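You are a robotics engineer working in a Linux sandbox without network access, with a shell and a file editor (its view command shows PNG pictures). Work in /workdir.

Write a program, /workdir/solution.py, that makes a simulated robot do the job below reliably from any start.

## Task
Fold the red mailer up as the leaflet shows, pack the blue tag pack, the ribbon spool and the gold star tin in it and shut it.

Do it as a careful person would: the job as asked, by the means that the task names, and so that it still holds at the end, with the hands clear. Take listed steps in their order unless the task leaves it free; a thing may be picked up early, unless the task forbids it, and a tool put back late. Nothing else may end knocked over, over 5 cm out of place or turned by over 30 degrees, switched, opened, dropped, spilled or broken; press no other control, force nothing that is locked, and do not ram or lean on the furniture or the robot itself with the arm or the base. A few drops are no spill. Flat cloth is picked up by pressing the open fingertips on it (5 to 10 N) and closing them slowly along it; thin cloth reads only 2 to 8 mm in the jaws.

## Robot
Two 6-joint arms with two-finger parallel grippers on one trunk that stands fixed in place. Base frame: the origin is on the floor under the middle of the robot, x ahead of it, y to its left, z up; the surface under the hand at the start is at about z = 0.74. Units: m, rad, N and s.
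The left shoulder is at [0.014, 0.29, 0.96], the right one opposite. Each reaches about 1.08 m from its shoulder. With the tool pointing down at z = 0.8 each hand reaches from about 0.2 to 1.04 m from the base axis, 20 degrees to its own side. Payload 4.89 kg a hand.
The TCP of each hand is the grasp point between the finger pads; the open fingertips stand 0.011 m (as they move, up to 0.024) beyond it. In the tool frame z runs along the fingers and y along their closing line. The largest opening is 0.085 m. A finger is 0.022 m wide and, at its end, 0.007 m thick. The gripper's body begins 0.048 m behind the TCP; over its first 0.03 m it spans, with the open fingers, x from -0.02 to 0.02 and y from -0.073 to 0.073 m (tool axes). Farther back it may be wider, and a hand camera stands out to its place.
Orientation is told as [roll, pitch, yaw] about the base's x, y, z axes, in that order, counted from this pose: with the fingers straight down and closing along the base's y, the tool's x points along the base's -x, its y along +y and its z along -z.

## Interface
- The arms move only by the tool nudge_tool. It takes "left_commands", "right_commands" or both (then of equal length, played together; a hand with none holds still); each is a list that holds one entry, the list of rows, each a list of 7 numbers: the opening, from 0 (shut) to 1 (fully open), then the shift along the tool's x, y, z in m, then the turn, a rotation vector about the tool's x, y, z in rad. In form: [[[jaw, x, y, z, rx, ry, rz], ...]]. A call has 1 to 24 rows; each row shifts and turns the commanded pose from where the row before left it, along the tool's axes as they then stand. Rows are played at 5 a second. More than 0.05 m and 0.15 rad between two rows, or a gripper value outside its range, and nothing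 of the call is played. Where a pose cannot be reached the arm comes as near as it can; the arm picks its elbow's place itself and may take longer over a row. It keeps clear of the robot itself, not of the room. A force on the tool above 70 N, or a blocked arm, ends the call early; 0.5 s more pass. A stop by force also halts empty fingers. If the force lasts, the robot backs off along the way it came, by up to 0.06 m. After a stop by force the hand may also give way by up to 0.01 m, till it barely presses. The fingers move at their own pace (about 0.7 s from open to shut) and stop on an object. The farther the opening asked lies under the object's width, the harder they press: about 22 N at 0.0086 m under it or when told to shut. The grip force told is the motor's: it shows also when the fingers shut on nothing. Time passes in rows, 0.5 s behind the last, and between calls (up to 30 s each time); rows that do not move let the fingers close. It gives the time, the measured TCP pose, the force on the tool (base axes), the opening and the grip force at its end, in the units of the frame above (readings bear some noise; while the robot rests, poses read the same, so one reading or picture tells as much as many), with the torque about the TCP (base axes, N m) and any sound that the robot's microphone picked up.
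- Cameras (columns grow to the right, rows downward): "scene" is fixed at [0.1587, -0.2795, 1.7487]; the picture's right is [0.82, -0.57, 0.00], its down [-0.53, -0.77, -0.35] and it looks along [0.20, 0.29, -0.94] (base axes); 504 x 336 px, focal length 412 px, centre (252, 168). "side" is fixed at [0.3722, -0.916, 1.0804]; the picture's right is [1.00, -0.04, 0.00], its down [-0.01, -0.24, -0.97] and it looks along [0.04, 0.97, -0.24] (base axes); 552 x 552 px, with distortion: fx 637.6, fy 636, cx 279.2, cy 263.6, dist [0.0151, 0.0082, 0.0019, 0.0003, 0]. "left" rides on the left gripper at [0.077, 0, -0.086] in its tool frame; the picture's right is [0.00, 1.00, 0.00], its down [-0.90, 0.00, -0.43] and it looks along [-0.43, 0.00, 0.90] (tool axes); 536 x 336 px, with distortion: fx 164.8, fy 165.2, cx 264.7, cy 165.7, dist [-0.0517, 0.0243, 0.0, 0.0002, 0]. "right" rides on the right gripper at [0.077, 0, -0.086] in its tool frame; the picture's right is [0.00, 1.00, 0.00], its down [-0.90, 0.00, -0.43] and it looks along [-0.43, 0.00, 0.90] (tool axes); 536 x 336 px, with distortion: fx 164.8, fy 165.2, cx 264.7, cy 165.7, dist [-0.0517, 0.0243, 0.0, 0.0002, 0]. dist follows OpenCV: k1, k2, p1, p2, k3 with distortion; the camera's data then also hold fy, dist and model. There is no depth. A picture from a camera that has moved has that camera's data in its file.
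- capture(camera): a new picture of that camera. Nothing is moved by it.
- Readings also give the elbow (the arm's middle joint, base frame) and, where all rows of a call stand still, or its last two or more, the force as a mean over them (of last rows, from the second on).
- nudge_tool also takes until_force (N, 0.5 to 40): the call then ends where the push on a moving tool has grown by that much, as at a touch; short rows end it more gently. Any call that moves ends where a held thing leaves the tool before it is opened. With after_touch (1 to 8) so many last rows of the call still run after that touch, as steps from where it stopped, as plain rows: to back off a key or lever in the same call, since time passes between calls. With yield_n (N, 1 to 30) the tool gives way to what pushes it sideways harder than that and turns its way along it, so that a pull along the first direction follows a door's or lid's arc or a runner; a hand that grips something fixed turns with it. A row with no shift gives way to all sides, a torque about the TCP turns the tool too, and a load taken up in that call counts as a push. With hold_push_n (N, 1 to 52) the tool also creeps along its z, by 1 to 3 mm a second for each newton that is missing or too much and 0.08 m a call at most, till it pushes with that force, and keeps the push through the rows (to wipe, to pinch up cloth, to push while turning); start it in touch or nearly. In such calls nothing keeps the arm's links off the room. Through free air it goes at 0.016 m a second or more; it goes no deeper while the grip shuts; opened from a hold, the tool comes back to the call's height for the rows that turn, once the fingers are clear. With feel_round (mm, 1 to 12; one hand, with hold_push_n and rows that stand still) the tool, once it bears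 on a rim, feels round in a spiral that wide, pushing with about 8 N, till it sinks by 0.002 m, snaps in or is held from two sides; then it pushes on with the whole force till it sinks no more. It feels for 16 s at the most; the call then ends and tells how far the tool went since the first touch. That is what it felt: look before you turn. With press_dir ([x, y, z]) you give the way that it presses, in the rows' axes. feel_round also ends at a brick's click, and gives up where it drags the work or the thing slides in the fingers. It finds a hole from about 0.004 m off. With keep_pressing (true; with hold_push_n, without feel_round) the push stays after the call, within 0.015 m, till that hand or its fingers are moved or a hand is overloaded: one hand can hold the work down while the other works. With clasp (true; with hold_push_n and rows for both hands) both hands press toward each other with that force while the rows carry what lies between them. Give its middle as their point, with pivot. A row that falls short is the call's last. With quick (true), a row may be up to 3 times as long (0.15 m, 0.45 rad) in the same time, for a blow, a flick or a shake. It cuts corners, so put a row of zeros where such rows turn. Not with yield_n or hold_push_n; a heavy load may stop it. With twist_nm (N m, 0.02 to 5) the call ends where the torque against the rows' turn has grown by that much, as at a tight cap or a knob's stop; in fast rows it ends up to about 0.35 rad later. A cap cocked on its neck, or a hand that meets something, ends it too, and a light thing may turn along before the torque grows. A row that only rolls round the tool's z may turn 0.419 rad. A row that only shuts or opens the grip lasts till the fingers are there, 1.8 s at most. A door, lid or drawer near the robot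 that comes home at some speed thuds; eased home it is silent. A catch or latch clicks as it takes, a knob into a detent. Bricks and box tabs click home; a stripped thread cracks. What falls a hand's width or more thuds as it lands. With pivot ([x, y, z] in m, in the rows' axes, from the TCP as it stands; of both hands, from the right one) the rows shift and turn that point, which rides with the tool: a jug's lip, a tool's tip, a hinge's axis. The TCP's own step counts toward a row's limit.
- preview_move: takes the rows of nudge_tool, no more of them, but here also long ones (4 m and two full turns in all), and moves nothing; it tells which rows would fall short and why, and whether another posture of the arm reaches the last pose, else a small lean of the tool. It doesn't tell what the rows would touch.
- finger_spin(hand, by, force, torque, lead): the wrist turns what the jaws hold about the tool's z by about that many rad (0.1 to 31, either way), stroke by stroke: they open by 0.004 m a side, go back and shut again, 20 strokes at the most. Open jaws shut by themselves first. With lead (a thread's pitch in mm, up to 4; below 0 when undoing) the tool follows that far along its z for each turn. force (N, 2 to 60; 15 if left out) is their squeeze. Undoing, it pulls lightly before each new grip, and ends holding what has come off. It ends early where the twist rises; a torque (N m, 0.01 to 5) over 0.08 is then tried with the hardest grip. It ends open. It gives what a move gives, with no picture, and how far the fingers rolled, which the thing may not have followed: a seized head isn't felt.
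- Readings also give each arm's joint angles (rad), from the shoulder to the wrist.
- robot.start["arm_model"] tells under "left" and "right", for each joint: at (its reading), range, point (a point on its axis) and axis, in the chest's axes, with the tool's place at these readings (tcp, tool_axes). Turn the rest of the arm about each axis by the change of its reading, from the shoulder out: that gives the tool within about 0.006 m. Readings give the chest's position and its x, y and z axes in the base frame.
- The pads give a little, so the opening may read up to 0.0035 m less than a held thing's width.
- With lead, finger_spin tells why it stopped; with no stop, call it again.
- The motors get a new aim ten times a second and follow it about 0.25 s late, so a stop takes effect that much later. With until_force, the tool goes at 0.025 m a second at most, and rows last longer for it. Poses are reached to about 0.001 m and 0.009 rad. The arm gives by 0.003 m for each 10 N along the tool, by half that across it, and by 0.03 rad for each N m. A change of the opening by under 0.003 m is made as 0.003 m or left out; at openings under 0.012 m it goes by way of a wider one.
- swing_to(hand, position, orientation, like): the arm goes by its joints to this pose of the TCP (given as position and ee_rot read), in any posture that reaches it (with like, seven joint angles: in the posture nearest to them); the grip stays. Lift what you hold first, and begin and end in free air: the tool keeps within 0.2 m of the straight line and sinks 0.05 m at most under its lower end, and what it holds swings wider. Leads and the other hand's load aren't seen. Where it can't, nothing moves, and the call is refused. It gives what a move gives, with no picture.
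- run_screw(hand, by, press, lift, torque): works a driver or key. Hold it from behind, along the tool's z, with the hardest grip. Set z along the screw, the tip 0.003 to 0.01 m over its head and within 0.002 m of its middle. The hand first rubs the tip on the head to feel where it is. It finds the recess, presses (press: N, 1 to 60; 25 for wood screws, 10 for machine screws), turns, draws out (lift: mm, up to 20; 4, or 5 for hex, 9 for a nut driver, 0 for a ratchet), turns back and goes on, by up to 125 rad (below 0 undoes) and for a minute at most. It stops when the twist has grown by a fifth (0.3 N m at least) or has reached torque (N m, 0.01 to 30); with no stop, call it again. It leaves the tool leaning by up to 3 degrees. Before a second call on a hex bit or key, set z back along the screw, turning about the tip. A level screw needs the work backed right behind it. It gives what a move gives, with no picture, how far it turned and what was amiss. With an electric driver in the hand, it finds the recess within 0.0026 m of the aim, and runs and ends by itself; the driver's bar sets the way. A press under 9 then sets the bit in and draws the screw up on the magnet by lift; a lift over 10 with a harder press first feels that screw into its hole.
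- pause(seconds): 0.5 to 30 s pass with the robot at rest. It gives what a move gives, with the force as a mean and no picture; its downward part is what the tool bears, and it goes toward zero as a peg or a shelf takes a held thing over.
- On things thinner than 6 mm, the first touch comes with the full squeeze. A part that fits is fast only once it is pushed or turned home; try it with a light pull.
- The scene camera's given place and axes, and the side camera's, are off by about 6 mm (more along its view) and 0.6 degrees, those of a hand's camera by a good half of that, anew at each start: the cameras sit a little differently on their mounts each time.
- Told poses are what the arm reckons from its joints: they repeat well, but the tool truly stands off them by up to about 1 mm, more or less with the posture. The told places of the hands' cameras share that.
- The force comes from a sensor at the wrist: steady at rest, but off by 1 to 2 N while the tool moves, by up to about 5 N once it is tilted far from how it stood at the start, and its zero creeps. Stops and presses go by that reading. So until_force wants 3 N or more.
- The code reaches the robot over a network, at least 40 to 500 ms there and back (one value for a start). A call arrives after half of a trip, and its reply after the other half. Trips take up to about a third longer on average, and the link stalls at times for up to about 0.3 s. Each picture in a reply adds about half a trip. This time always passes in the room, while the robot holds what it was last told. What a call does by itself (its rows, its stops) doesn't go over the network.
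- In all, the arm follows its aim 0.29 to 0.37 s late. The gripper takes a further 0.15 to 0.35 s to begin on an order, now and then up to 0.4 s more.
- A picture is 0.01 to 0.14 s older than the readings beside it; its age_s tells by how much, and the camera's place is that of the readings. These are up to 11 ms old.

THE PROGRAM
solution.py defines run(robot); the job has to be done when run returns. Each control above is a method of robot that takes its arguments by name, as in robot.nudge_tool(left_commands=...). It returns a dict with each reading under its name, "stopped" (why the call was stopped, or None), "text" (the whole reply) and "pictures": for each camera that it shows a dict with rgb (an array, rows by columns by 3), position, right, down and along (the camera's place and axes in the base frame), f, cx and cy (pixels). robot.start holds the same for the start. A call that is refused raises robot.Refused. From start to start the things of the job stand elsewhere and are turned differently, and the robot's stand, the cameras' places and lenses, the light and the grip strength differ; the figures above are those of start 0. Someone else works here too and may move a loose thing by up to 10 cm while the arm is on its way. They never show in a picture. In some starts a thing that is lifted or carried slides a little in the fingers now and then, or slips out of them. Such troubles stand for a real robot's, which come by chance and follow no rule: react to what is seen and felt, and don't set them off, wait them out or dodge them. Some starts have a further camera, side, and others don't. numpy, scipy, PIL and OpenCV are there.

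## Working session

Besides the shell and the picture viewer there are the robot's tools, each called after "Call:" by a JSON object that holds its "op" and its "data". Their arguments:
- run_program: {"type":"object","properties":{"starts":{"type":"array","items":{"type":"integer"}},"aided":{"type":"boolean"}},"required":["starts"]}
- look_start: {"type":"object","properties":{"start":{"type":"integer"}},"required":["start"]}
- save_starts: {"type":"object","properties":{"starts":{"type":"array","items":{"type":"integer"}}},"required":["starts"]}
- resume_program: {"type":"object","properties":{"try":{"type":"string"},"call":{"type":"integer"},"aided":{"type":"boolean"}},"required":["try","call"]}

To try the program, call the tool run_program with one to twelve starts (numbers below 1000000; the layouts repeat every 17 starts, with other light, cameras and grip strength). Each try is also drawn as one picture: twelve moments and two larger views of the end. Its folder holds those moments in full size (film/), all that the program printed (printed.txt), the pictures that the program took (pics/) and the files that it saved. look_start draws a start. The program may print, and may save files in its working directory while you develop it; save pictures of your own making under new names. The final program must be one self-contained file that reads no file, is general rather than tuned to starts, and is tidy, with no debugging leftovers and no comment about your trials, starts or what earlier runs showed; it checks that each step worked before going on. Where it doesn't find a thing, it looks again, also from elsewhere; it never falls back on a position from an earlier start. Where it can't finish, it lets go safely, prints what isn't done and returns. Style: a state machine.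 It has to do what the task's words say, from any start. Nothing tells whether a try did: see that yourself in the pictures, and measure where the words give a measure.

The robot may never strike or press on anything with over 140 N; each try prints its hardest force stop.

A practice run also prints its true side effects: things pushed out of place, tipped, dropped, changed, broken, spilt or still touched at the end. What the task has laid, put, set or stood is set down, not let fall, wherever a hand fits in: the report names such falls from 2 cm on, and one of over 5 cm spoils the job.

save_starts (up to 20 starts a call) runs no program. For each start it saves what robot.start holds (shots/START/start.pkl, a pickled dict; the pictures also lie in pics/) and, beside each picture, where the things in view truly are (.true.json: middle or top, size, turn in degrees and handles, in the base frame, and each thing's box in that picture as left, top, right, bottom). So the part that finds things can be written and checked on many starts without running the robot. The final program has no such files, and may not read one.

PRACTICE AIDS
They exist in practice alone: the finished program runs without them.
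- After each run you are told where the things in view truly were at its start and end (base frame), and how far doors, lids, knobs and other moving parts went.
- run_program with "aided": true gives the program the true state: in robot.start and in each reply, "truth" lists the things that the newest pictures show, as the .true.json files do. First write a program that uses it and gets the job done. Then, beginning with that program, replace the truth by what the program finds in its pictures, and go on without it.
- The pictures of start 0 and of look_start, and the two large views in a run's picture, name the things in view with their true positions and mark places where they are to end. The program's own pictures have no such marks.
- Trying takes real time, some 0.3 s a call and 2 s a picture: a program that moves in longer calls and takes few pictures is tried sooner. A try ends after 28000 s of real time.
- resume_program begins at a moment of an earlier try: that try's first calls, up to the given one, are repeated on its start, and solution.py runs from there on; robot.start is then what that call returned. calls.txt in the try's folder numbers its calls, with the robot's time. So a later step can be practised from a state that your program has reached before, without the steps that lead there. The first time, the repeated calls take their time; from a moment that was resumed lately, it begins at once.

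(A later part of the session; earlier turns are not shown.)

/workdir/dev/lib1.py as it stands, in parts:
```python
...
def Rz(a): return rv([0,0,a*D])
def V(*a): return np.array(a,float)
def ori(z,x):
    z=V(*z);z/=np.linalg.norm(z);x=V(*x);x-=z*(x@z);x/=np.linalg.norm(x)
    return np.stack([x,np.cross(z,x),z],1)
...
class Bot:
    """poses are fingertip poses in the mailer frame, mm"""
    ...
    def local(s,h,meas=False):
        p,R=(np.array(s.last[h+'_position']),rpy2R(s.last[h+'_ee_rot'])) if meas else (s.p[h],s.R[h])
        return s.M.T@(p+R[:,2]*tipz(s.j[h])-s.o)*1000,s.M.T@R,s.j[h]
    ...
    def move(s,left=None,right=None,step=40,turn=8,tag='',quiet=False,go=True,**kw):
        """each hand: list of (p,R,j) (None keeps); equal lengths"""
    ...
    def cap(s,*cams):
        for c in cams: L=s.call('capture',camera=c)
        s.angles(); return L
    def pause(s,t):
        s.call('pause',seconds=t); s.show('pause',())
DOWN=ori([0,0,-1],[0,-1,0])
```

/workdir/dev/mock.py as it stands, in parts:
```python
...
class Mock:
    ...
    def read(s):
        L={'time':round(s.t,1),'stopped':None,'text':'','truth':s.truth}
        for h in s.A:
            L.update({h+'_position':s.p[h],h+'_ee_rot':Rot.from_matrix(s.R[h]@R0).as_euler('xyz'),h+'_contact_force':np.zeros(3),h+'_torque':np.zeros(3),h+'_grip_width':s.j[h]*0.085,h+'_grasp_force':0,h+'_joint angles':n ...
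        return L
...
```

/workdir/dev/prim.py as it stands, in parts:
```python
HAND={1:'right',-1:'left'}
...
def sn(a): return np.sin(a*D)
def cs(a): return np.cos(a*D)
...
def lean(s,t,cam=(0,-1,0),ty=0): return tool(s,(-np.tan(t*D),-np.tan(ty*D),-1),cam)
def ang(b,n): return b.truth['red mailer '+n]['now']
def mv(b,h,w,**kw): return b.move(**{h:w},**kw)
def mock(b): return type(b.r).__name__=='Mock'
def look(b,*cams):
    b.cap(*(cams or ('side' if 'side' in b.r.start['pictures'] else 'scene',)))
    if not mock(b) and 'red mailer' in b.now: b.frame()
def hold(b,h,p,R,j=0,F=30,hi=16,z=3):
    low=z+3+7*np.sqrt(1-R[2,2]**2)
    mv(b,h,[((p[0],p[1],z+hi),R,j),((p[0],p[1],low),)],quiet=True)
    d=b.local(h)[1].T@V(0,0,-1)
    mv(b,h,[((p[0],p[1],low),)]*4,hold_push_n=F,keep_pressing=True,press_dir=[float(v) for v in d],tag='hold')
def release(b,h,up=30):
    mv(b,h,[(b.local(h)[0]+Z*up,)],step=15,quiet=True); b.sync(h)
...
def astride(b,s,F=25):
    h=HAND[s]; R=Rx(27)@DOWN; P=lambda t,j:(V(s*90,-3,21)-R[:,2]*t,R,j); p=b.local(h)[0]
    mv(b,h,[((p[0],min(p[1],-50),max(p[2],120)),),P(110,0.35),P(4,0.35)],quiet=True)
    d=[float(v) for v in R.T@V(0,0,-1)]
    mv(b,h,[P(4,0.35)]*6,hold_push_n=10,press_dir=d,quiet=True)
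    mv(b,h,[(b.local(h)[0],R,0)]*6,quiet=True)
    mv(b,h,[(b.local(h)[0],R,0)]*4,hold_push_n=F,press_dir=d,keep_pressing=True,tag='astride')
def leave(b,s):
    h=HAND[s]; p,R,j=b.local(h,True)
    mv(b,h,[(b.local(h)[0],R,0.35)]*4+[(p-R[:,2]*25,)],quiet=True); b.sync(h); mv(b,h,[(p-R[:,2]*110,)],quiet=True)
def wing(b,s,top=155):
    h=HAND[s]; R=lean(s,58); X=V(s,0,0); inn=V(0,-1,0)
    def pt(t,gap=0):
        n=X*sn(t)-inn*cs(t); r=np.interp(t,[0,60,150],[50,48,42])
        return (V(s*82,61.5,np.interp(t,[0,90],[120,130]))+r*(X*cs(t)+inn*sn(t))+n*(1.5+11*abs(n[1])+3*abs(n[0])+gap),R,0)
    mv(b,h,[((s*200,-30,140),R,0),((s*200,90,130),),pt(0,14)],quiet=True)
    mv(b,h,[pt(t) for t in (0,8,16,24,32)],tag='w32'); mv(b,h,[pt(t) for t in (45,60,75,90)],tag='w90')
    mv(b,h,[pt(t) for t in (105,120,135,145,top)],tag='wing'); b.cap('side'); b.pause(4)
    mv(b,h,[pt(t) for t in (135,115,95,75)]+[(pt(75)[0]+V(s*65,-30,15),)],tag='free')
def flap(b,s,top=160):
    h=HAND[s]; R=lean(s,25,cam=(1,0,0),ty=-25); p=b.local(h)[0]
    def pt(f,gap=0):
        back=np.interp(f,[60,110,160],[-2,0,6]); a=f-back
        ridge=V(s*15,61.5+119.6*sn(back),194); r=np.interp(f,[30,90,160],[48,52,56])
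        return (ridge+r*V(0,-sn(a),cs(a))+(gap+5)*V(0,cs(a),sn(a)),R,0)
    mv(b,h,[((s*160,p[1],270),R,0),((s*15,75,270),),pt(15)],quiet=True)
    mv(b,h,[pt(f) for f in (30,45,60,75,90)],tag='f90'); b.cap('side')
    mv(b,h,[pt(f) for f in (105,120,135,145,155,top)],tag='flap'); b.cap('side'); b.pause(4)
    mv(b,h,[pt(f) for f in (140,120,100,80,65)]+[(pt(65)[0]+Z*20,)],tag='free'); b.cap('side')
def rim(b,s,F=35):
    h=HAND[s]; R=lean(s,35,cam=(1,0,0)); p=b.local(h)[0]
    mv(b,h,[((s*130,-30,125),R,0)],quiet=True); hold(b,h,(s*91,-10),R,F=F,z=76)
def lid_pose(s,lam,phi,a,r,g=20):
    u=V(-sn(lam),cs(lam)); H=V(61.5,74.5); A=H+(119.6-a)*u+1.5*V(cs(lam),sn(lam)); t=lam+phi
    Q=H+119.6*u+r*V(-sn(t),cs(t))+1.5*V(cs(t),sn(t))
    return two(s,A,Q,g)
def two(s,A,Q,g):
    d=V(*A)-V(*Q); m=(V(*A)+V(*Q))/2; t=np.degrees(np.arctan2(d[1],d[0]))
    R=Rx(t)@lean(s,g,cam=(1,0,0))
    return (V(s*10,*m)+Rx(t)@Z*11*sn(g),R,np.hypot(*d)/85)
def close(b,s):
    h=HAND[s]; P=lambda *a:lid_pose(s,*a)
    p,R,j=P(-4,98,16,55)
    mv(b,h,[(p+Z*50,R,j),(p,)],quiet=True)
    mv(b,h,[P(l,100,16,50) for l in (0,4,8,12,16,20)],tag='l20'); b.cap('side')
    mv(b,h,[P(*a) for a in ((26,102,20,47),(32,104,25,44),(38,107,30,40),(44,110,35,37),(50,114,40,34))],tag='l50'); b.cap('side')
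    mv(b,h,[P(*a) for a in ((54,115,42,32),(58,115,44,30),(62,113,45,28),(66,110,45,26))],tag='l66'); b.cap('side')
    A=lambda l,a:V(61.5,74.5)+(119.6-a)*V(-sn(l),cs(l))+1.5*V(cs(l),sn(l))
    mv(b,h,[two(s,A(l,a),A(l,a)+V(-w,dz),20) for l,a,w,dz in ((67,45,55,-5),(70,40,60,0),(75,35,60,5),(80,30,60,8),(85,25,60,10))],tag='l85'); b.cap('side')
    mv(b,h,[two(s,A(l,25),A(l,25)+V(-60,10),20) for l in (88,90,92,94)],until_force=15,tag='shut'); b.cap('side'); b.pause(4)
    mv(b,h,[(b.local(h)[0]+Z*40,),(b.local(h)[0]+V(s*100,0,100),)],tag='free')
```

Call:
{"op": "resume_program", "data": {"try": "033_start9", "call": 177, "aided": true}}

```text
start 9: the program ran to its end; ended at 430 s after 31 calls; force stops 1, the hardest at 72 N; side effects: none; picture: runs/034_start9/film.png
truly, at the start (base frame, m): red mailer middle [0.441, 0.099, 0.741], turned -81.0 degrees; blue tag pack middle [0.577, -0.21, 0.756], turned -80.0 degrees; red mailer inside top [0.445, 0.1, 0.743], turned -81.0 degrees; ribbon spool middle [0.399, -0.24, 0.756], turned -80.0 degrees; gold star tin middle [0.488, -0.225, 0.756], turned -80.0 degrees; red mailer back wall middle [0.538, 0.115, 0.741], turned to -0.0 degrees (shut 90.0, open 0.0); red mailer left back ear middle [0.518, 0.231, 0.741], turned to 0.0 degrees (shut 90.0, open 0.0); red mailer lid middle [0.633, 0.131, 0.741], turned to -0.0 degrees (shut 90.0, open 0.0); red mailer left lid wing middle [0.616, 0.239, 0.741], turned to 0.0 degrees (shut 90.0, open 0.0); red mailer left outer wall middle [0.42, 0.227, 0.741], turned to 0.0 degrees (shut 90.0, open 0.0); red mailer right back ear middle [0.556, -0.001, 0.741], turned to 0.0 degrees (shut 90.0, open 0.0); red mailer right lid wing middle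 [0.651, 0.023, 0.741], turned to 0.0 degrees (shut 90.0, open 0.0); red mailer left wall top middle [0.414, 0.267, 0.741], turned to 0.0 degrees (shut 90.0, open 0.0); goods board middle [0.488, -0.225, 0.744], turned -80.0 degrees; red mailer tuck flap middle [0.725, 0.146, 0.741], turned to -0.0 degrees (shut 90.0, open 0.0); red mailer right outer wall middle [0.463, -0.029, 0.741], turned to 0.0 degrees (shut 90.0, open 0.0)
truly, at the end (base frame, m): red mailer middle [0.6, 0.268, 0.741], turned -84.0 degrees; blue tag pack middle [0.577, -0.21, 0.756], turned -80.0 degrees; red mailer inside top [0.604, 0.268, 0.743], turned -84.0 degrees; ribbon spool middle [0.399, -0.24, 0.756], turned -80.0 degrees; gold star tin middle [0.488, -0.225, 0.756], turned -80.0 degrees; red mailer tuck flap middle [0.611, 0.269, 0.928], turned to 91.8 degrees (shut 90.0, open 0.0); red mailer lid middle [0.652, 0.274, 0.874], turned to 7.2 degrees (shut 90.0, open 0.0); red mailer right lid wing middle [0.635, 0.183, 0.87], turned to 76.8 degrees (shut 90.0, open 0.0); red mailer left lid wing middle [0.615, 0.356, 0.87], turned to 81.5 degrees (shut 90.0, open 0.0); red mailer right wall top middle [0.61, 0.178, 0.814], turned to 93.9 degrees (shut 90.0, open 0.0); red mailer left wall top middle [0.589, 0.357, 0.815], turned to 87.2 degrees (shut 90.0, open 0.0); red mailer back wall middle [0.66, 0.275, 0.778], turned to 90.6 degrees (shut 90.0, open 0.0); red mailer front wall middle [0.538, 0.261, 0.778], turned to 89.5 degrees (shut 90.0, open 0.0); red mailer right inner wall middle [0.609, 0.182, 0.778], turned to 85.5 degrees (shut 90.0, open 0.0); red mailer right outer wall middle [0.61, 0.175, 0.778], turned to 89.6 degrees (shut 90.0, open 0.0); red mailer right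 front ear middle [0.576, 0.174, 0.777], turned to 89.6 degrees (shut 90.0, open 0.0)
truly, parts that move: red mailer back wall turns from 90 (shut) to 0 (open) degrees: -0 at the start, -0 to 91.1 on the way, 90.6 at the end; red mailer left back ear turns from 90 (shut) to 0 (open) degrees: 0 at the start, 0 to 0 on the way, 0 at the end; red mailer lid turns from 90 (shut) to 0 (open) degrees: -0 at the start, -7.1 to 20.2 on the way, 7.2 at the end; red mailer left lid wing turns from 90 (shut) to 0 (open) degrees: 0 at the start, -1.4 to 146.2 on the way, 81.5 at the end; red mailer left outer wall turns from 90 (shut) to 0 (open) degrees: 0 at the start, 0 to 90.1 on the way, 89.6 at the end; red mailer right back ear turns from 90 (shut) to 0 (open) degrees: 0 at the start, 0 to 0 on the way, 0 at the end; red mailer right lid wing turns from 90 (shut) to 0 (open) degrees: 0 at the start, 0 to 142.7 on the way, 76.8 at the end; red mailer left wall top turns from 90 (shut) to 0 (open) degrees: 0 at the start, 0 to 88.3 on the way, 87.2 at the end
#179 f90 t=379.9 |l -13.7,8.8,199.7 e1.3,1.0,1.4 F-2.2,3.0,2.7  >> F=89 B=89 lid=6 tuck=86 Rw=80 Lw=82 RFe=90 Ro=90 Rt=94 Ri=87 Lt=87 @1,3,2 y-92
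>> 
#181 flap t=381.8 |l -13.9,45.2,146.8 e1.1,0.2,0.9 F0.3,-0.3,2.0  >> F=90 B=89 lid=-4 tuck=158 Rw=80 Lw=82 RFe=90 Ro=90 Rt=94 Ri=86 Lt=87 @1,3,2 y-92
>> 
#183 pause t=386.4  >> F=90 B=89 lid=-4 tuck=157 Rw=80 Lw=82 RFe=90 Ro=90 Rt=94 Ri=86 Lt=87 @1,4,2 y-92
#184 free t=388.3 |l -13.7,13.9,238.3 e1.3,0.4,-0.2 F-1.0,1.4,-1.0  >> F=90 B=89 lid=-1 tuck=92 Rw=80 Lw=82 RFe=90 Ro=90 Rt=94 Ri=86 Li=92 @1,4,2 y-92
>> 
#190 hold t=398.5 |r 91.7,-9.2,75.7 e0.0,0.0,0.0 F3.9,-5.7,30.1  >> F=90 B=89 tuck=92 Rw=80 Lw=82 RFe=90 Ro=90 Rt=93 Ri=86 Lt=87 @0,1,1 y-92
#192 l20 t=402.6 |l -8.3,2.0,172.2 e1.7,0.7,0.7 F-2.0,3.3,0.2 w52.5  >> F=90 B=91 lid=18 tuck=99 Rw=80 Lw=82 RFe=90 Ro=90 Rt=93 Ri=86 Lt=87 @0,1,1 y-92
>> 
#194 l50 t=404.9 |l -10.3,-17.2,132.2 e-0.3,3.2,5.5 F-6.2,7.5,10.9 w44.8  >> F=90 B=91 lid=19 tuck=147 Rw=79 Lw=82 RFe=90 Ro=90 Rt=94 Ri=86 Lt=87 @-6,-36,1 y-70
>> 
#196 l66 t=407.2 |l -11.9,-22.1,124.2 e-1.9,7.2,18.8 F-6.8,14.2,40.5 w48.0  >> F=90 B=91 lid=20 tuck=148 Rw=78 Lw=82 RFe=90 Ro=90 Rt=96 Ri=85 Lt=87 @-7,-42,2 y-70
>> 
#198 l85 t=409.1 |l -10.5,-41.5,127.5 e0.0,0.0,0.0 F-0.1,-0.2,6.5 w60.5 stopped in row 5 (left hand): the force on the tool passed its limit at 72 N (the readings are from after the stop); the commanded pose is now the measured one >> F=90 B=91 lid=19 tuck=133 Rw=77 Lw=82 RFe=90 Ro=90 Rt=94 Ri=86 Lt=87 @-7,-55,1 y-77
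>> 
#200 shut t=410.4 |l -10.5,-42.4,127.5 e0.0,0.0,0.0 F-2.5,0.3,6.2 w60.8 TOUCH >> F=90 B=91 lid=19 tuck=132 Rw=77 Lw=82 RFe=90 Ro=90 Rt=94 Ri=86 Lt=87 @-7,-55,1 y-77
>> 
#202 pause t=415.1  >> 
#203 free t=416.5 |l -111.6,-41.6,225.4 e-1.0,0.8,-2.1 F-0.8,0.5,-0.7 w60.8  >> F=90 B=91 lid=5 tuck=123 Rw=77 Lw=82 Ro=90 Rt=94 Lo=90 Lt=87 Li=92 @-144,-53,77 y-86 tilt15
#205  t=419.2 |r 200.2,-29.7,199.9 e0.2,0.3,-0.1 F-1.5,-0.5,0.1  >> F=90 B=91 lid=7 tuck=92 Rw=77 Lw=82 RFe=90 Ro=90 Rt=94 Ri=86 Lt=87 @-132,-44,1 y-84
#206 pause t=429.8  >> 
>>
```

```bash
cd /workdir
python - <<'EOF'
s=open('dev/prim.py').read()
a=s.index('def wing('); b=s.index('def flap(')
s=s[:a]+'''def wing(b,s,top=174):
    h=HAND[s]; R=lean(s,68); X=V(s,0,0); inn=V(0,-1,0)
    def pt(t,gap=0):
        n=X*sn(t)-inn*cs(t); r=np.interp(t,[0,60,150],[50,48,44])
        return (V(s*82,61.5,125)+r*(X*cs(t)+inn*sn(t))+n*(1.5+11*abs(n[1])+3*abs(n[0])+gap),R,0)
    p=b.local(h)[0]
    mv(b,h,[((s*200,-30,max(140,p[2])),),((s*210,-30,140),R,0),((s*200,90,125),),pt(0,14)],quiet=True)
    mv(b,h,[pt(t) for t in (0,8,16,24,32,45,60,75,90,105,120,135,150,160)],tag='w160')
    mv(b,h,[pt(t) for t in (168,top)],tag='wing'); b.cap('side'); b.pause(4)
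    mv(b,h,[pt(t) for t in (155,135,115,95,75)]+[(pt(75)[0]+V(s*65,-30,15),)],tag='free')
'''+s[b:]
s=s.replace("(0,4,8,12,16,20)],tag='l20')","(0,4,8,12,16,20)],tag='l20')").replace("(50,114,40,34))],tag='l50'); b.cap('side')","(50,111,40,34))],tag='l50',until_force=12); b.cap('side')\n    if not mock(b) and ang(b,'lid')<40: return")
s=s.replace("((54,115,42,32),(58,115,44,30),(62,113,45,28),(66,110,45,26))],tag='l66')","((54,112,42,32),(58,112,44,30),(62,111,45,28),(66,108,45,26))],tag='l66',until_force=15)")
open('dev/prim.py','w').write(s)
EOF
cat > dev/e19.py <<'EOF'
def run(robot):
    if type(robot).__name__=='Mock':
        b=Bot(robot); b.o=V(0.63,0.13,0.74); b.M=Rz(-92); b.move(left=((-160,0,140),DOWN,0),right=((120,0,120),DOWN,0)); astride(b,1)
    else: b=Bot(robot,(34,184))
    wing(b,-1); leave(b,1); mv(b,'right',((200,-60,140),),quiet=True); look(b)
    astride(b,-1); wing(b,1); leave(b,-1); look(b); rim(b,-1)
    mv(b,'right',((200,-30,260),),quiet=True)
    close(b,1); release(b,'left'); mv(b,'left',((-200,-30,200),)); b.pause(10); b.cap('side','scene')
EOF
cat dev/lib1.py dev/prim.py dev/e19.py > solution.py; python dev/mock.py 9
```

```text
9 calls 50 t 93  
```

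Call:
{"op": "resume_program", "data": {"try": "034_start9", "call": 184, "aided": true}}

```text
start 9: the program ran to its end; ended at 484 s after 46 calls; force stops 0; side effects: none; picture: runs/035_start9/film.png
truly, at the start (base frame, m): red mailer middle [0.441, 0.099, 0.741], turned -81.0 degrees; blue tag pack middle [0.577, -0.21, 0.756], turned -80.0 degrees; red mailer inside top [0.445, 0.1, 0.743], turned -81.0 degrees; ribbon spool middle [0.399, -0.24, 0.756], turned -80.0 degrees; gold star tin middle [0.488, -0.225, 0.756], turned -80.0 degrees; red mailer back wall middle [0.538, 0.115, 0.741], turned to -0.0 degrees (shut 90.0, open 0.0); red mailer left back ear middle [0.518, 0.231, 0.741], turned to 0.0 degrees (shut 90.0, open 0.0); red mailer lid middle [0.633, 0.131, 0.741], turned to -0.0 degrees (shut 90.0, open 0.0); red mailer left lid wing middle [0.616, 0.239, 0.741], turned to 0.0 degrees (shut 90.0, open 0.0); red mailer left outer wall middle [0.42, 0.227, 0.741], turned to 0.0 degrees (shut 90.0, open 0.0); red mailer right back ear middle [0.556, -0.001, 0.741], turned to 0.0 degrees (shut 90.0, open 0.0); red mailer right lid wing middle [0.651, 0.023, 0.741], turned to 0.0 degrees (shut 90.0, open 0.0); red mailer left wall top middle [0.414, 0.267, 0.741], turned to 0.0 degrees (shut 90.0, open 0.0); goods board middle [0.488, -0.225, 0.744], turned -80.0 degrees; red mailer tuck flap middle [0.725, 0.146, 0.741], turned to -0.0 degrees (shut 90.0, open 0.0); red mailer right outer wall middle [0.463, -0.029, 0.741], turned to 0.0 degrees (shut 90.0, open 0.0)
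truly, at the end (base frame, m): red mailer middle [0.637, 0.131, 0.741], turned -92.0 degrees; blue tag pack middle [0.577, -0.21, 0.756], turned -80.0 degrees; red mailer inside top [0.641, 0.131, 0.743], turned -92.0 degrees; ribbon spool middle [0.399, -0.24, 0.756], turned -80.0 degrees; gold star tin middle [0.488, -0.225, 0.756], turned -80.0 degrees; red mailer right wall top middle [0.633, 0.041, 0.814], turned to 93.2 degrees (shut 90.0, open 0.0); red mailer right lid wing middle [0.629, 0.053, 0.801], turned to 97.1 degrees (shut 90.0, open 0.0); red mailer right front ear middle [0.599, 0.042, 0.777], turned to 89.6 degrees (shut 90.0, open 0.0); red mailer lid middle [0.639, 0.131, 0.828], turned to 76.1 degrees (shut 90.0, open 0.0); red mailer right outer wall middle [0.633, 0.038, 0.778], turned to 89.6 degrees (shut 90.0, open 0.0); red mailer right inner wall middle [0.633, 0.045, 0.778], turned to 86.2 degrees (shut 90.0, open 0.0); red mailer tuck flap middle [0.579, 0.133, 0.808], turned to 100.7 degrees (shut 90.0, open 0.0); red mailer front wall middle [0.575, 0.134, 0.778], turned to 89.3 degrees (shut 90.0, open 0.0); red mailer left wall top middle [0.641, 0.221, 0.815], turned to 87.5 degrees (shut 90.0, open 0.0); red mailer left lid wing middle [0.636, 0.211, 0.801], turned to 94.6 degrees (shut 90.0, open 0.0); red mailer left outer wall middle [0.641, 0.225, 0.778], turned to 89.6 degrees (shut 90.0, open 0.0)
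truly, parts that move: red mailer back wall turns from 90 (shut) to 0 (open) degrees: -0 at the start, -0 to 91.1 on the way, 91 at the end; red mailer left back ear turns from 90 (shut) to 0 (open) degrees: 0 at the start, 0 to 0 on the way, 0 at the end; red mailer lid turns from 90 (shut) to 0 (open) degrees: -0 at the start, -7.1 to 91.2 on the way, 76.1 at the end; red mailer left lid wing turns from 90 (shut) to 0 (open) degrees: 0 at the start, 0 to 161.4 on the way, 94.6 at the end; red mailer left outer wall turns from 90 (shut) to 0 (open) degrees: 0 at the start, 0 to 90.3 on the way, 89.6 at the end; red mailer right back ear turns from 90 (shut) to 0 (open) degrees: 0 at the start, 0 to 0 on the way, 0 at the end; red mailer right lid wing turns from 90 (shut) to 0 (open) degrees: 0 at the start, 0 to 166.3 on the way, 97.1 at the end; red mailer left wall top turns from 90 (shut) to 0 (open) degrees: 0 at the start, 0 to 88.1 on the way, 87.5 at the end
92 Lw=161 RFe=90 Ro=90 Rt=94 Ri=86 Lo=90 Lt=87 Li=92 @1,4,2 y-93
>> 
#190 pause t=404.8  >> F=90 lid=-3 tuck=92 Lw=161 RFe=90 Ro=90 Rt=94 Ri=86 Lo=90 Lt=87 Li=92 @1,3,2 y-92
#191 free t=407.7 |l -165.3,-12.3,140.0 e1.0,0.0,0.0 F-1.9,2.9,0.0  >> F=90 B=89 Rw=80 Lw=95 RFe=90 Ro=90 Rt=94 Ri=86 Lo=90 Lt=87 Li=92 @0,3,2 y-92
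>> tuck=92 Rw=80 Lw=95 RFe=90 Ro=90 Rt=93 Ri=86 Lo=90 Lt=87 Li=92 @1,1,1 y-93
#199 astride t=422.4 |l -89.4,-4.6,15.9 e0.0,0.0,0.0 F-1.6,-1.8,26.7 w9.3  >> F=90 B=89 Rw=80 Lw=95 RFe=90 Ro=90 Rt=93 Lo=90 Lt=88 Li=93 @1,-1,2 y-93
#201 w160 t=430.7 |r 45.7,33.6,124.8 e0.6,-0.7,-0.2 F-1.2,-1.9,0.4  >> F=90 lid=-2 tuck=91 Rw=153 Lw=95 Ro=90 Rt=93 Ri=86 Lo=90 Lt=88 Li=93 @0,0,2 y-92
#202 wing t=431.8 |r 40.2,43.4,125.1 e0.6,-0.9,0.1 F-1.8,-2.5,-0.6  >> F=90 lid=-3 tuck=91 Rw=166 Lw=95 Ro=90 Rt=93 Ri=86 Lo=90 Lt=88 Li=92 @0,0,2 y-92
>> 
#204 pause t=436.4  >> 
#205 free t=439.3 |r 166.8,-12.4,140.3 e0.5,-0.1,0.3 F-2.8,-0.0,0.5  >> F=90 B=89 Rw=97 Lw=95 RFe=90 Ro=90 Rt=93 Ri=86 Lo=90 Lt=88 Li=92 @1,-1,2 y-93
>> F=90 tuck=91 Rw=97 Lw=95 RFe=90 Ro=90 Rt=93 Ri=86 Lo=90 Lt=88 Li=92 @0,-2,1 y-93
#211 hold t=448.9 |l -93.4,-8.2,73.3 e0.0,0.0,0.0 F-4.6,-1.3,26.5  >> F=90 B=89 Rw=97 Lw=95 RFe=90 Ro=90 Rt=93 Lo=90 Lt=88 Li=92 @0,0,1 y-93
#214 l20 t=455.7 |r 10.9,1.2,172.5 e0.9,-0.1,1.0 F-0.5,2.0,1.3 w51.5  >> F=90 B=91 lid=18 tuck=100 Rw=97 Lw=95 Rt=93 Ri=86 Lo=90 Lt=88 Li=92 @1,0,1 y-93
>> 
#216 l50 t=458.4 |r 10.3,-21.9,129.6 e0.3,-0.8,2.6 F-0.2,-0.5,4.4 w44.5  >> F=90 lid=47 tuck=109 Rw=97 Lw=95 RFe=90 Rt=93 Ri=86 Lo=90 Lt=88 Li=92 @1,0,1 y-93
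>> 
#218 l66 t=460.1 |r 10.2,-30.3,107.8 e0.2,-0.6,2.3 F-0.5,-0.2,3.4 w47.7  >> F=90 lid=62 tuck=106 Rw=97 Lw=95 RFe=90 Rt=93 Ri=86 Lo=90 Lt=88 Li=92 @1,0,1 y-93
>> 
#220 l85 t=462.7 |r 11.3,-62.9,93.3 e1.3,-0.9,0.3 F-0.7,0.6,2.1 w60.8  >> F=90 lid=84 tuck=96 Rw=97 Lw=95 RFe=90 Rt=93 Ri=86 Lo=90 Lt=88 Li=92 @1,0,1 y-93
>> F=90 lid=84 tuck=95 Rw=97 Lw=95 RFe=90 Rt=93 Ri=86 Lo=90 Lt=88 Li=92 @1,0,1 y-93
#222 shut t=464.2 |r 11.3,-62.7,80.4 e1.3,-0.4,2.3 F-0.8,0.9,6.4 w60.8  >> F=89 lid=91 tuck=92 Rw=97 Lw=95 RFe=90 Rt=93 Ri=86 Lo=90 Lt=88 Li=92 @1,0,1 y-93
>> 
#224 pause t=468.8  >> 
#225 free t=470.5 |r 111.7,-62.9,178.3 e1.7,-0.6,0.2 F-0.3,-0.0,-0.3 w60.5  >> F=89 B=91 lid=90 tuck=92 Rw=97 Lw=95 RFe=90 Rt=93 Lo=90 Lt=88 Li=92 @1,0,1 y-93
#227  t=473.0 |l -199.3,-30.9,200.3 e0.7,-0.9,0.3 F-1.1,1.6,-0.1  >> F=89 lid=76 tuck=101 Rw=97 Lw=95 RFe=90 Ro=90 Rt=93 Ri=86 Lo=90 Lt=88 @3,-1,1 y-92
#228 pause t=483.6  >> 
>>
```

```bash
cd /workdir
python - <<'EOF'
s=open('dev/prim.py').read()
s=s.replace("R=lean(s,35,cam=(1,0,0)); p=b.local(h)[0]\n    mv(b,h,[((s*130,-30,125),R,0)],quiet=True); hold(b,h,(s*91,-10),R,F=F,z=76)","R=lean(s,24,cam=(1,0,0)); p=b.local(h)[0]\n    mv(b,h,[((s*130,-30,125),R,0)],quiet=True); hold(b,h,(s*97,-15),R,F=F,z=74)")
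a=s.index('def close(')
s=s[:a]+'''def close(b,s):
    h=HAND[s]; P=lambda *a:lid_pose(s,*a)
    def arc(f):
        r=np.interp(f,[30,107],[48,42]); Q=V(61.5,194)+r*V(-sn(f),cs(f))+(1.5+7*max(0,cs(f)))*V(cs(f),sn(f))
        return two(s,Q+V(47,0),Q,20)
    p,R,j=arc(10)
    mv(b,h,[((s*150,20,275),R,j),((p[0],p[1],275),),(p,)],quiet=True)
    mv(b,h,[arc(f) for f in (25,40,55,70,85,97,107)],tag='f107'); b.cap('side')
    mv(b,h,[P(l,108,15,40) for l in (2,6,10,14,18,22)],tag='l20'); b.cap('side')
    mv(b,h,[P(*a) for a in ((28,109,20,39),(34,110,25,38),(40,111,30,37),(46,112,35,36),(52,113,40,34))],tag='l50',until_force=12); b.cap('side')
    if not mock(b) and ang(b,'lid')<40: return
    mv(b,h,[P(*a) for a in ((56,113,42,32),(60,113,44,30))],tag='l60',until_force=15)
    mv(b,h,[P(*a) for a in ((64,113,45,28),(68,110,45,26))],tag='l68',until_force=15); b.cap('side')
    A=lambda l,a:V(61.5,74.5)+(119.6-a)*V(-sn(l),cs(l))+1.5*V(cs(l),sn(l))
    mv(b,h,[two(s,A(l,a),A(l,a)+V(-w,dz),20) for l,a,w,dz in ((69,45,55,-5),(72,40,60,0),(76,35,60,5),(80,30,60,8),(85,25,60,10))],tag='l85'); b.cap('side')
    mv(b,h,[two(s,A(l,25),A(l,25)+V(-60,10),20) for l in (88,90,92,94,96)],until_force=15,tag='shut'); b.cap('side'); b.pause(8)
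    mv(b,h,[(b.local(h)[0]+Z*40,),(b.local(h)[0]+V(s*100,0,100),)],tag='free')
'''
open('dev/prim.py','w').write(s)
EOF
sed -i 's/(34,184)/(33,177)/' dev/e19.py; cat dev/lib1.py dev/prim.py dev/e19.py > solution.py; python dev/mock.py 9
```

```text
9 calls 53 t 101  
```

Call:
{"op": "resume_program", "data": {"try": "033_start9", "call": 177, "aided": true}}

```text
start 9: the program ran to its end; ended at 473 s after 48 calls; force stops 0; side effects: none; picture: runs/036_start9/film.png
truly, at the start (base frame, m): red mailer middle [0.441, 0.099, 0.741], turned -81.0 degrees; blue tag pack middle [0.577, -0.21, 0.756], turned -80.0 degrees; red mailer inside top [0.445, 0.1, 0.743], turned -81.0 degrees; ribbon spool middle [0.399, -0.24, 0.756], turned -80.0 degrees; gold star tin middle [0.488, -0.225, 0.756], turned -80.0 degrees; red mailer back wall middle [0.538, 0.115, 0.741], turned to -0.0 degrees (shut 90.0, open 0.0); red mailer left back ear middle [0.518, 0.231, 0.741], turned to 0.0 degrees (shut 90.0, open 0.0); red mailer lid middle [0.633, 0.131, 0.741], turned to -0.0 degrees (shut 90.0, open 0.0); red mailer left lid wing middle [0.616, 0.239, 0.741], turned to 0.0 degrees (shut 90.0, open 0.0); red mailer left outer wall middle [0.42, 0.227, 0.741], turned to 0.0 degrees (shut 90.0, open 0.0); red mailer right back ear middle [0.556, -0.001, 0.741], turned to 0.0 degrees (shut 90.0, open 0.0); red mailer right lid wing middle [0.651, 0.023, 0.741], turned to 0.0 degrees (shut 90.0, open 0.0); red mailer left wall top middle [0.414, 0.267, 0.741], turned to 0.0 degrees (shut 90.0, open 0.0); goods board middle [0.488, -0.225, 0.744], turned -80.0 degrees; red mailer tuck flap middle [0.725, 0.146, 0.741], turned to -0.0 degrees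 (shut 90.0, open 0.0); red mailer right outer wall middle [0.463, -0.029, 0.741], turned to 0.0 degrees (shut 90.0, open 0.0)
truly, at the end (base frame, m): red mailer middle [0.636, 0.134, 0.741], turned -91.0 degrees; blue tag pack middle [0.577, -0.21, 0.756], turned -80.0 degrees; red mailer inside top [0.64, 0.134, 0.743], turned -91.0 degrees; ribbon spool middle [0.399, -0.24, 0.756], turned -80.0 degrees; gold star tin middle [0.488, -0.225, 0.756], turned -80.0 degrees; red mailer tuck flap middle [0.567, 0.135, 0.895], turned to 5.7 degrees (shut 90.0, open 0.0); red mailer right lid wing middle [0.63, 0.055, 0.825], turned to 95.8 degrees (shut 90.0, open 0.0); red mailer right wall top middle [0.635, 0.044, 0.814], turned to 92.9 degrees (shut 90.0, open 0.0); red mailer lid middle [0.646, 0.134, 0.847], turned to 55.8 degrees (shut 90.0, open 0.0); red mailer right front ear middle [0.601, 0.044, 0.777], turned to 89.6 degrees (shut 90.0, open 0.0); red mailer right outer wall middle [0.635, 0.04, 0.778], turned to 89.6 degrees (shut 90.0, open 0.0); red mailer right inner wall middle [0.635, 0.047, 0.778], turned to 86.5 degrees (shut 90.0, open 0.0); red mailer left lid wing middle [0.633, 0.213, 0.825], turned to 95.2 degrees (shut 90.0, open 0.0); red mailer left wall top middle [0.638, 0.224, 0.815], turned to 87.5 degrees (shut 90.0, open 0.0); red mailer front wall middle [0.574, 0.135, 0.778], turned to 89.4 degrees (shut 90.0, open 0.0); red mailer left outer wall middle [0.638, 0.227, 0.778], turned to 89.6 degrees (shut 90.0, open 0.0)
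truly, parts that move: red mailer back wall turns from 90 (shut) to 0 (open) degrees: -0 at the start, -0 to 91.1 on the way, 91 at the end; red mailer left back ear turns from 90 (shut) to 0 (open) degrees: 0 at the start, 0 to 0 on the way, 0 at the end; red mailer lid turns from 90 (shut) to 0 (open) degrees: -0 at the start, -7.6 to 88.3 on the way, 55.8 at the end; red mailer left lid wing turns from 90 (shut) to 0 (open) degrees: 0 at the start, 0 to 163.1 on the way, 95.2 at the end; red mailer left outer wall turns from 90 (shut) to 0 (open) degrees: 0 at the start, 0 to 90 on the way, 89.6 at the end; red mailer right back ear turns from 90 (shut) to 0 (open) degrees: 0 at the start, 0 to 0 on the way, 0 at the end; red mailer right lid wing turns from 90 (shut) to 0 (open) degrees: 0 at the start, 0 to 163.4 on the way, 95.8 at the end; red mailer left wall top turns from 90 (shut) to 0 (open) degrees: 0 at the start, 0 to 87.9 on the way, 87.5 at the end
7 Li=92 @0,3,2 y-92
>> tuck=11 Rw=80 Lw=95 RFe=90 Ro=90 Rt=93 Ri=86 Lo=90 Lt=87 Li=92 @1,-1,1 y-92
#191 astride t=402.7 |l -89.3,-5.1,16.0 e0.0,0.0,0.0 F-2.1,-5.5,24.4 w9.3  >> F=90 B=89 Rw=80 Lw=95 RFe=90 Ro=90 Rt=93 Lo=90 Lt=88 Li=93 @1,0,2 y-92
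#193 w160 t=411.9 |r 45.6,33.6,124.4 e0.6,-0.7,-0.6 F-1.2,-1.1,-0.1  >> F=90 lid=-2 Rw=151 Lw=95 RFe=90 Ro=90 Rt=93 Ri=86 Lo=90 Lt=88 Li=93 @0,2,2 y-92
#194 wing t=413.0 |r 40.2,43.0,124.3 e0.6,-1.2,-0.7 F-2.0,-1.7,0.5  >> F=90 lid=-4 tuck=11 Rw=163 Lw=95 Ro=90 Rt=93 Ri=86 Lo=90 Lt=88 Li=93 @0,2,2 y-92
>> 
#196 pause t=417.6  >> 
#197 free t=419.6 |r 166.7,-13.2,138.9 e0.5,-0.9,-1.1 F-1.9,0.3,0.4  >> F=90 B=89 Rw=96 Lw=95 RFe=90 Ro=90 Rt=93 Ri=86 Lo=90 Lt=88 Li=92 @1,2,2 y-92
>> F=90 Rw=96 Lw=95 RFe=90 Ro=90 Rt=93 Ri=86 Lo=90 Lt=88 Li=92 @0,-2,1 y-91
#203 hold t=429.0 |l -96.6,-14.9,73.1 e0.0,0.0,0.0 F-0.4,-6.5,33.4  >> F=90 B=89 Rw=96 Lw=95 RFe=90 Ro=90 Rt=93 Lo=90 Lt=88 Li=92 @0,0,2 y-91
#206 f107 t=437.7 |r 10.1,44.7,186.2 e0.1,0.3,-0.7 F-0.1,1.4,3.4 w47.4  >> F=90 B=91 lid=23 tuck=15 Rw=96 Lw=95 Rt=93 Ri=86 Lo=90 Lt=88 Li=92 @0,0,1 y-91
>> 
#208 l20 t=439.6 |r 10.1,3.6,169.5 e0.1,0.3,-0.6 F-0.5,1.2,2.0 w40.0  >> F=90 B=91 lid=44 tuck=13 Rw=96 Lw=95 Rt=93 Ri=86 Lo=90 Lt=88 Li=92 @0,0,2 y-91
>> 
#210 l50 t=442.4 |r 10.0,-22.7,123.5 e0.0,-0.3,-0.4 F-1.0,-0.5,2.8 w43.2  >> F=90 lid=70 tuck=12 Rw=96 Lw=95 RFe=90 Rt=93 Ri=86 Lo=90 Lt=88 Li=92 @0,0,1 y-91
>> 
#212 l60 t=444.3 |r 10.1,-25.5,111.9 e0.1,0.5,-0.9 F-0.1,1.2,1.9 w46.1  >> F=90 lid=76 tuck=12 Rw=96 Lw=95 RFe=90 Rt=93 Ri=86 Lo=90 Lt=88 Li=92 @0,0,2 y-91
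#213 l68 t=445.4 |r 10.0,-29.8,100.9 e0.0,0.6,-1.3 F-0.8,0.2,2.4 w46.1  >> F=90 lid=82 tuck=12 Rw=96 Lw=95 RFe=90 Rt=93 Ri=86 Lo=90 Lt=88 Li=92 @0,0,2 y-91
>> 
#215 l85 t=447.1 |r 9.8,-61.4,92.4 e-0.2,0.5,-0.5 F-0.7,0.8,1.4 w60.2  >> F=90 lid=84 tuck=12 Rw=96 Lw=95 RFe=90 Rt=93 Ri=86 Lo=90 Lt=88 Li=92 @0,0,2 y-91
>> 
#217 shut t=449.2 |r 9.6,-57.2,83.0 e0.0,0.0,0.0 F-0.1,-1.3,3.1 w60.8 TOUCH >> F=89 lid=88 tuck=1 Rw=96 Lw=95 RFe=90 Rt=93 Ri=86 Lo=90 Lt=88 Li=92 @0,0,1 y-91
>> 
#219 pause t=457.9  >> F=89 lid=88 tuck=1 Rw=96 Lw=95 RFe=90 Rt=93 Ri=86 Lo=90 Lt=88 Li=92 @0,1,1 y-91
#220 free t=459.4 |r 109.9,-57.5,181.5 e0.3,-0.3,-1.5 F-0.7,-0.1,-0.1 w60.2  >> F=89 B=91 lid=56 tuck=6 Rw=96 Lw=95 RFe=90 Rt=93 Lo=90 Lt=88 Li=92 @0,1,2 y-91
#222  t=462.0 |l -199.4,-30.3,200.5 e0.6,-0.3,0.5 F-0.4,1.4,-0.7  >> F=89 lid=56 tuck=6 Rw=96 Lw=95 RFe=90 Ro=90 Rt=93 Ri=86 Lo=90 Lt=88 @0,0,1 y-91
#223 pause t=472.5  >> 
>>
```

```bash
cd /workdir; cat > dev/e20.py <<'EOF'
def run(robot):
    b=Bot(robot,(36,204)); s=1; h='right'
    def arc(f):
        r=np.interp(f,[30,107],[56,42]); Q=V(61.5,194)+r*V(-sn(f),cs(f))+(1.5+7*max(0,cs(f)))*V(cs(f),sn(f))
        return two(s,Q+V(47,0),Q,20)
    p,R,j=arc(-25)
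    mv(b,h,[((s*150,20,285),R,j),((p[0],p[1],285),),(p,)],tag='pre')
    for f in (-10,0,10,20,30,40,55,70,85,97,107):
        mv(b,h,[arc(f)]*3,tag='f%d'%f)
        if f in(0,30,70): b.cap('side')
EOF
cat dev/lib1.py dev/prim.py dev/e20.py > solution.py
```

```text
(no output)
```

Call:
{"op": "resume_program", "data": {"try": "036_start9", "call": 204, "aided": true}}

```text
start 9: the program ran to its end; ended at 450 s after 15 calls; force stops 0; side effects: gift mailer left side is still touched; gift mailer left roll is still touched; gift mailer flap is still touched; picture: runs/037_start9/film.png
truly, at the start (base frame, m): red mailer middle [0.441, 0.099, 0.741], turned -81.0 degrees; blue tag pack middle [0.577, -0.21, 0.756], turned -80.0 degrees; red mailer inside top [0.445, 0.1, 0.743], turned -81.0 degrees; ribbon spool middle [0.399, -0.24, 0.756], turned -80.0 degrees; gold star tin middle [0.488, -0.225, 0.756], turned -80.0 degrees; red mailer back wall middle [0.538, 0.115, 0.741], turned to -0.0 degrees (shut 90.0, open 0.0); red mailer left back ear middle [0.518, 0.231, 0.741], turned to 0.0 degrees (shut 90.0, open 0.0); red mailer lid middle [0.633, 0.131, 0.741], turned to -0.0 degrees (shut 90.0, open 0.0); red mailer left lid wing middle [0.616, 0.239, 0.741], turned to 0.0 degrees (shut 90.0, open 0.0); red mailer left outer wall middle [0.42, 0.227, 0.741], turned to 0.0 degrees (shut 90.0, open 0.0); red mailer right back ear middle [0.556, -0.001, 0.741], turned to 0.0 degrees (shut 90.0, open 0.0); red mailer right lid wing middle [0.651, 0.023, 0.741], turned to 0.0 degrees (shut 90.0, open 0.0); red mailer left wall top middle [0.414, 0.267, 0.741], turned to 0.0 degrees (shut 90.0, open 0.0); goods board middle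 [0.488, -0.225, 0.744], turned -80.0 degrees; red mailer tuck flap middle [0.725, 0.146, 0.741], turned to -0.0 degrees (shut 90.0, open 0.0); red mailer right outer wall middle [0.463, -0.029, 0.741], turned to 0.0 degrees (shut 90.0, open 0.0)
truly, at the end (base frame, m): red mailer middle [0.637, 0.134, 0.742], turned -91.0 degrees; blue tag pack middle [0.577, -0.21, 0.756], turned -80.0 degrees; red mailer inside top [0.641, 0.134, 0.743], turned -91.0 degrees; ribbon spool middle [0.399, -0.24, 0.756], turned -80.0 degrees; gold star tin middle [0.488, -0.225, 0.756], turned -80.0 degrees; red mailer left wall top middle [0.638, 0.224, 0.815], turned to 87.6 degrees (shut 90.0, open 0.0); red mailer left lid wing middle [0.649, 0.213, 0.858], turned to 95.2 degrees (shut 90.0, open 0.0); red mailer tuck flap middle [0.628, 0.134, 0.95], turned to 14.8 degrees (shut 90.0, open 0.0); red mailer left outer wall middle [0.638, 0.228, 0.778], turned to 89.6 degrees (shut 90.0, open 0.0); red mailer left inner wall middle [0.638, 0.221, 0.779], turned to 91.9 degrees (shut 90.0, open 0.0); red mailer lid middle [0.673, 0.134, 0.869], turned to 22.9 degrees (shut 90.0, open 0.0); red mailer right lid wing middle [0.646, 0.055, 0.858], turned to 95.9 degrees (shut 90.0, open 0.0); red mailer front wall middle [0.575, 0.135, 0.778], turned to 89.5 degrees (shut 90.0, open 0.0); red mailer back wall middle [0.698, 0.133, 0.778], turned to 91.1 degrees (shut 90.0, open 0.0); red mailer right wall top middle [0.635, 0.044, 0.814], turned to 93.0 degrees (shut 90.0, open 0.0); red mailer right inner wall middle [0.635, 0.048, 0.778], turned to 86.4 degrees (shut 90.0, open 0.0)
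truly, parts that move: red mailer back wall turns from 90 (shut) to 0 (open) degrees: -0 at the start, -0 to 91.1 on the way, 91.1 at the end; red mailer left back ear turns from 90 (shut) to 0 (open) degrees: 0 at the start, 0 to 89.6 on the way, 89.6 at the end; red mailer lid turns from 90 (shut) to 0 (open) degrees: -0 at the start, -3.6 to 22.9 on the way, 22.9 at the end; red mailer left lid wing turns from 90 (shut) to 0 (open) degrees: 0 at the start, 0 to 163.1 on the way, 95.2 at the end; red mailer left outer wall turns from 90 (shut) to 0 (open) degrees: 0 at the start, 0 to 90 on the way, 89.6 at the end; red mailer right back ear turns from 90 (shut) to 0 (open) degrees: 0 at the start, 0 to 0 on the way, 0 at the end; red mailer right lid wing turns from 90 (shut) to 0 (open) degrees: 0 at the start, 0 to 163.4 on the way, 95.9 at the end; red mailer left wall top turns from 90 (shut) to 0 (open) degrees: 0 at the start, 0 to 87.9 on the way, 87.6 at the end
#205 pre t=435.8 |r 9.5,116.0,244.3 e-0.5,0.2,-0.9 F-0.6,-0.4,0.1 w47.4  >> F=90 B=89 tuck=11 Rw=96 Lw=95 Rt=93 Ri=86 Lo=90 Lt=88 Li=92 @0,0,2 y-91
#206 f-10 t=437.1 |r 9.4,103.3,250.7 e-0.6,0.3,-0.8 F0.5,0.4,-0.6 w47.4  >> 
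#207 f0 t=438.3 |r 9.8,93.1,252.6 e-0.2,-0.4,-1.2 F-0.5,0.3,0.9 w47.4  >> F=90 B=89 tuck=11 Rw=96 Lw=95 Rt=93 Ri=86 Lo=90 Lt=88 Li=92 @0,1,2 y-91
>> F=90 B=89 tuck=11 Rw=96 Lw=95 LBe=90 Rt=93 Lo=90 Lt=88 Li=92 @0,1,2 y-91
#209 f10 t=439.7 |r 9.9,83.8,253.0 e-0.1,0.3,-1.4 F-1.5,0.3,0.0 w47.4  >> F=90 B=90 lid=2 tuck=11 Rw=96 Lw=95 LBe=90 Rt=93 Lo=90 Lt=88 Li=92 @0,1,2 y-91
#210 f20 t=440.9 |r 10.0,73.6,252.1 e-0.0,0.2,-1.1 F-0.8,0.8,0.7 w47.4  >> F=90 B=90 lid=4 tuck=12 Rw=96 Lw=95 LBe=90 Rt=93 Lo=90 Lt=88 Li=92 @0,1,2 y-91
#211 f30 t=442.2 |r 10.2,63.7,248.9 e0.2,0.2,-1.2 F-0.5,0.8,0.5 w47.4  >> F=90 B=90 lid=6 tuck=15 Rw=96 Lw=95 LBe=90 Rt=93 Lo=90 Lt=88 Li=92 @0,1,2 y-91
>> F=90 B=90 lid=6 tuck=15 Rw=96 Lw=95 Rt=93 Ri=86 Lo=90 Lt=88 Li=92 @0,1,2 y-91
#213 f40 t=443.5 |r 9.9,55.5,242.9 e-0.1,0.1,-0.8 F0.1,0.5,0.8 w47.4  >> F=90 B=91 lid=7 tuck=18 Rw=96 Lw=95 Rt=93 Ri=86 Lo=90 Lt=88 Li=92 @0,1,2 y-91
#214 f55 t=444.8 |r 10.0,46.2,231.0 e0.0,0.2,-0.8 F-0.6,0.8,1.7 w47.4  >> F=90 B=91 lid=10 tuck=22 Rw=96 Lw=95 Rt=93 Ri=86 Lo=90 Lt=88 Li=92 @0,1,2 y-91
#215 f70 t=446.1 |r 10.5,40.8,218.1 e0.5,0.2,-0.0 F-0.4,0.6,1.7 w47.4  >> F=90 B=91 lid=14 tuck=25 Rw=96 Lw=95 Rt=93 Ri=86 Lo=90 Lt=88 Li=92 @0,1,2 y-91
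>> 
#217 f85 t=447.4 |r 10.3,39.5,202.9 e0.3,0.1,-1.0 F-1.5,0.8,2.8 w47.4  >> F=90 B=91 lid=19 tuck=24 Rw=96 Lw=95 Rt=93 Ri=86 Lo=90 Lt=88 Li=92 @0,1,1 y-91
#218 f97 t=448.7 |r 10.4,41.6,193.5 e0.4,0.3,-0.5 F-0.7,0.8,2.4 w47.4  >> F=90 B=91 lid=22 tuck=17 Rw=96 Lw=95 Rt=93 Ri=86 Lo=90 Lt=88 Li=92 @0,1,2 y-91
#219 f107 t=450.0 |r 10.4,44.1,186.6 e0.4,-0.3,-0.4 F-0.0,0.6,2.6 w47.4  >> F=90 B=91 lid=23 tuck=15 Rw=96 Lw=95 Rt=93 Ri=86 Lo=90 Lt=88 Li=92 @0,1,2 y-91
```

```bash
cd /workdir
python - <<'EOF'
s=open('dev/prim.py').read()
a=s.index('def flap('); b=s.index('def rim(')
s=s[:a]+'''def flap(b,s,top=100):
    h=HAND[s]
    def pt(f,j,r=44): d=V(0,-sn(f),cs(f)); return (V(s*20,61.5,194)+r*d,ori(-d,(s,0,0)),j)
    p,R,j=pt(10,0.7,90)
    mv(b,h,[((s*150,20,285),R,j),(p,),pt(10,0.7)],quiet=True)
    mv(b,h,[pt(10,j) for j in (0.5,0.3,0.1,0,0,0,0)],tag='pinch')
    mv(b,h,[pt(f,0) for f in (25,40,55)],tag='f55')
    mv(b,h,[pt(f,0) for f in (70,85,top,top,top,top)],tag='flap'); b.cap('side')
    mv(b,h,[pt(f,0) for f in (85,70,58)]+[pt(58,0.4)]*4+[pt(50,0.4,95)],tag='free'); b.cap('side')
'''+s[b:]
s=s.replace("r=np.interp(f,[30,107],[48,42]); Q","r=np.interp(f,[50,107],[54,42]); Q").replace("two(s,Q+V(47,0),Q,20)","two(s,Q+V(54,0),Q,20)")
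s=s.replace("""    p,R,j=arc(10)
    mv(b,h,[((s*150,20,275),R,j),((p[0],p[1],275),),(p,)],quiet=True)
    mv(b,h,[arc(f) for f in (25,40,55,70,85,97,107)],tag='f107')""","""    p,R,j=arc(25)
    mv(b,h,[((p[0],b.local(h)[0][1],285),),((p[0],p[1],285),R,j),(p,)],quiet=True)
    mv(b,h,[arc(f) for f in (40,55,70,80)],tag='f80')
    mv(b,h,[arc(f) for f in (90,99,107)],tag='f107')""")
open('dev/prim.py','w').write(s)
EOF
cat > dev/e21.py <<'EOF'
def run(robot):
    if type(robot).__name__=='Mock':
        b=Bot(robot); b.o=V(0.63,0.13,0.74); b.M=Rz(-92); b.move(left=((-160,0,140),DOWN,0),right=((200,-30,260),DOWN,0)); rim(b,-1)
    else: b=Bot(robot,(36,204))
    flap(b,1); close(b,1); release(b,'left'); mv(b,'left',((-200,-30,200),)); b.pause(20); b.cap('side','scene')
EOF
cat dev/lib1.py dev/prim.py dev/e21.py > solution.py; python dev/mock.py 9
```

```text
9 calls 33 t 69 #8flap self right 26 cam-fa; low right -6 w2 | #10free self right 27 cam-w1 
```

```bash
cd /workdir; sed -i 's/def flap(b,s,top=100)/def flap(b,s,top=88)/; s/for f in (70,85,top,top,top,top)/for f in (70,80,top,top,top,top)/; s/for f in (85,70,58)\]+\[pt(58,0.4)\]\*4+\[pt(50,0.4,95)\]/for f in (75,62,52)]+[pt(52,0.4)]*4+[pt(46,0.4,95)]/' dev/prim.py; cat dev/lib1.py dev/prim.py dev/e21.py > solution.py; python dev/mock.py 9
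```

```text
9 calls 33 t 68 #8flap self right 27 cam-w1 | #10free self right 27 cam-w1 
```

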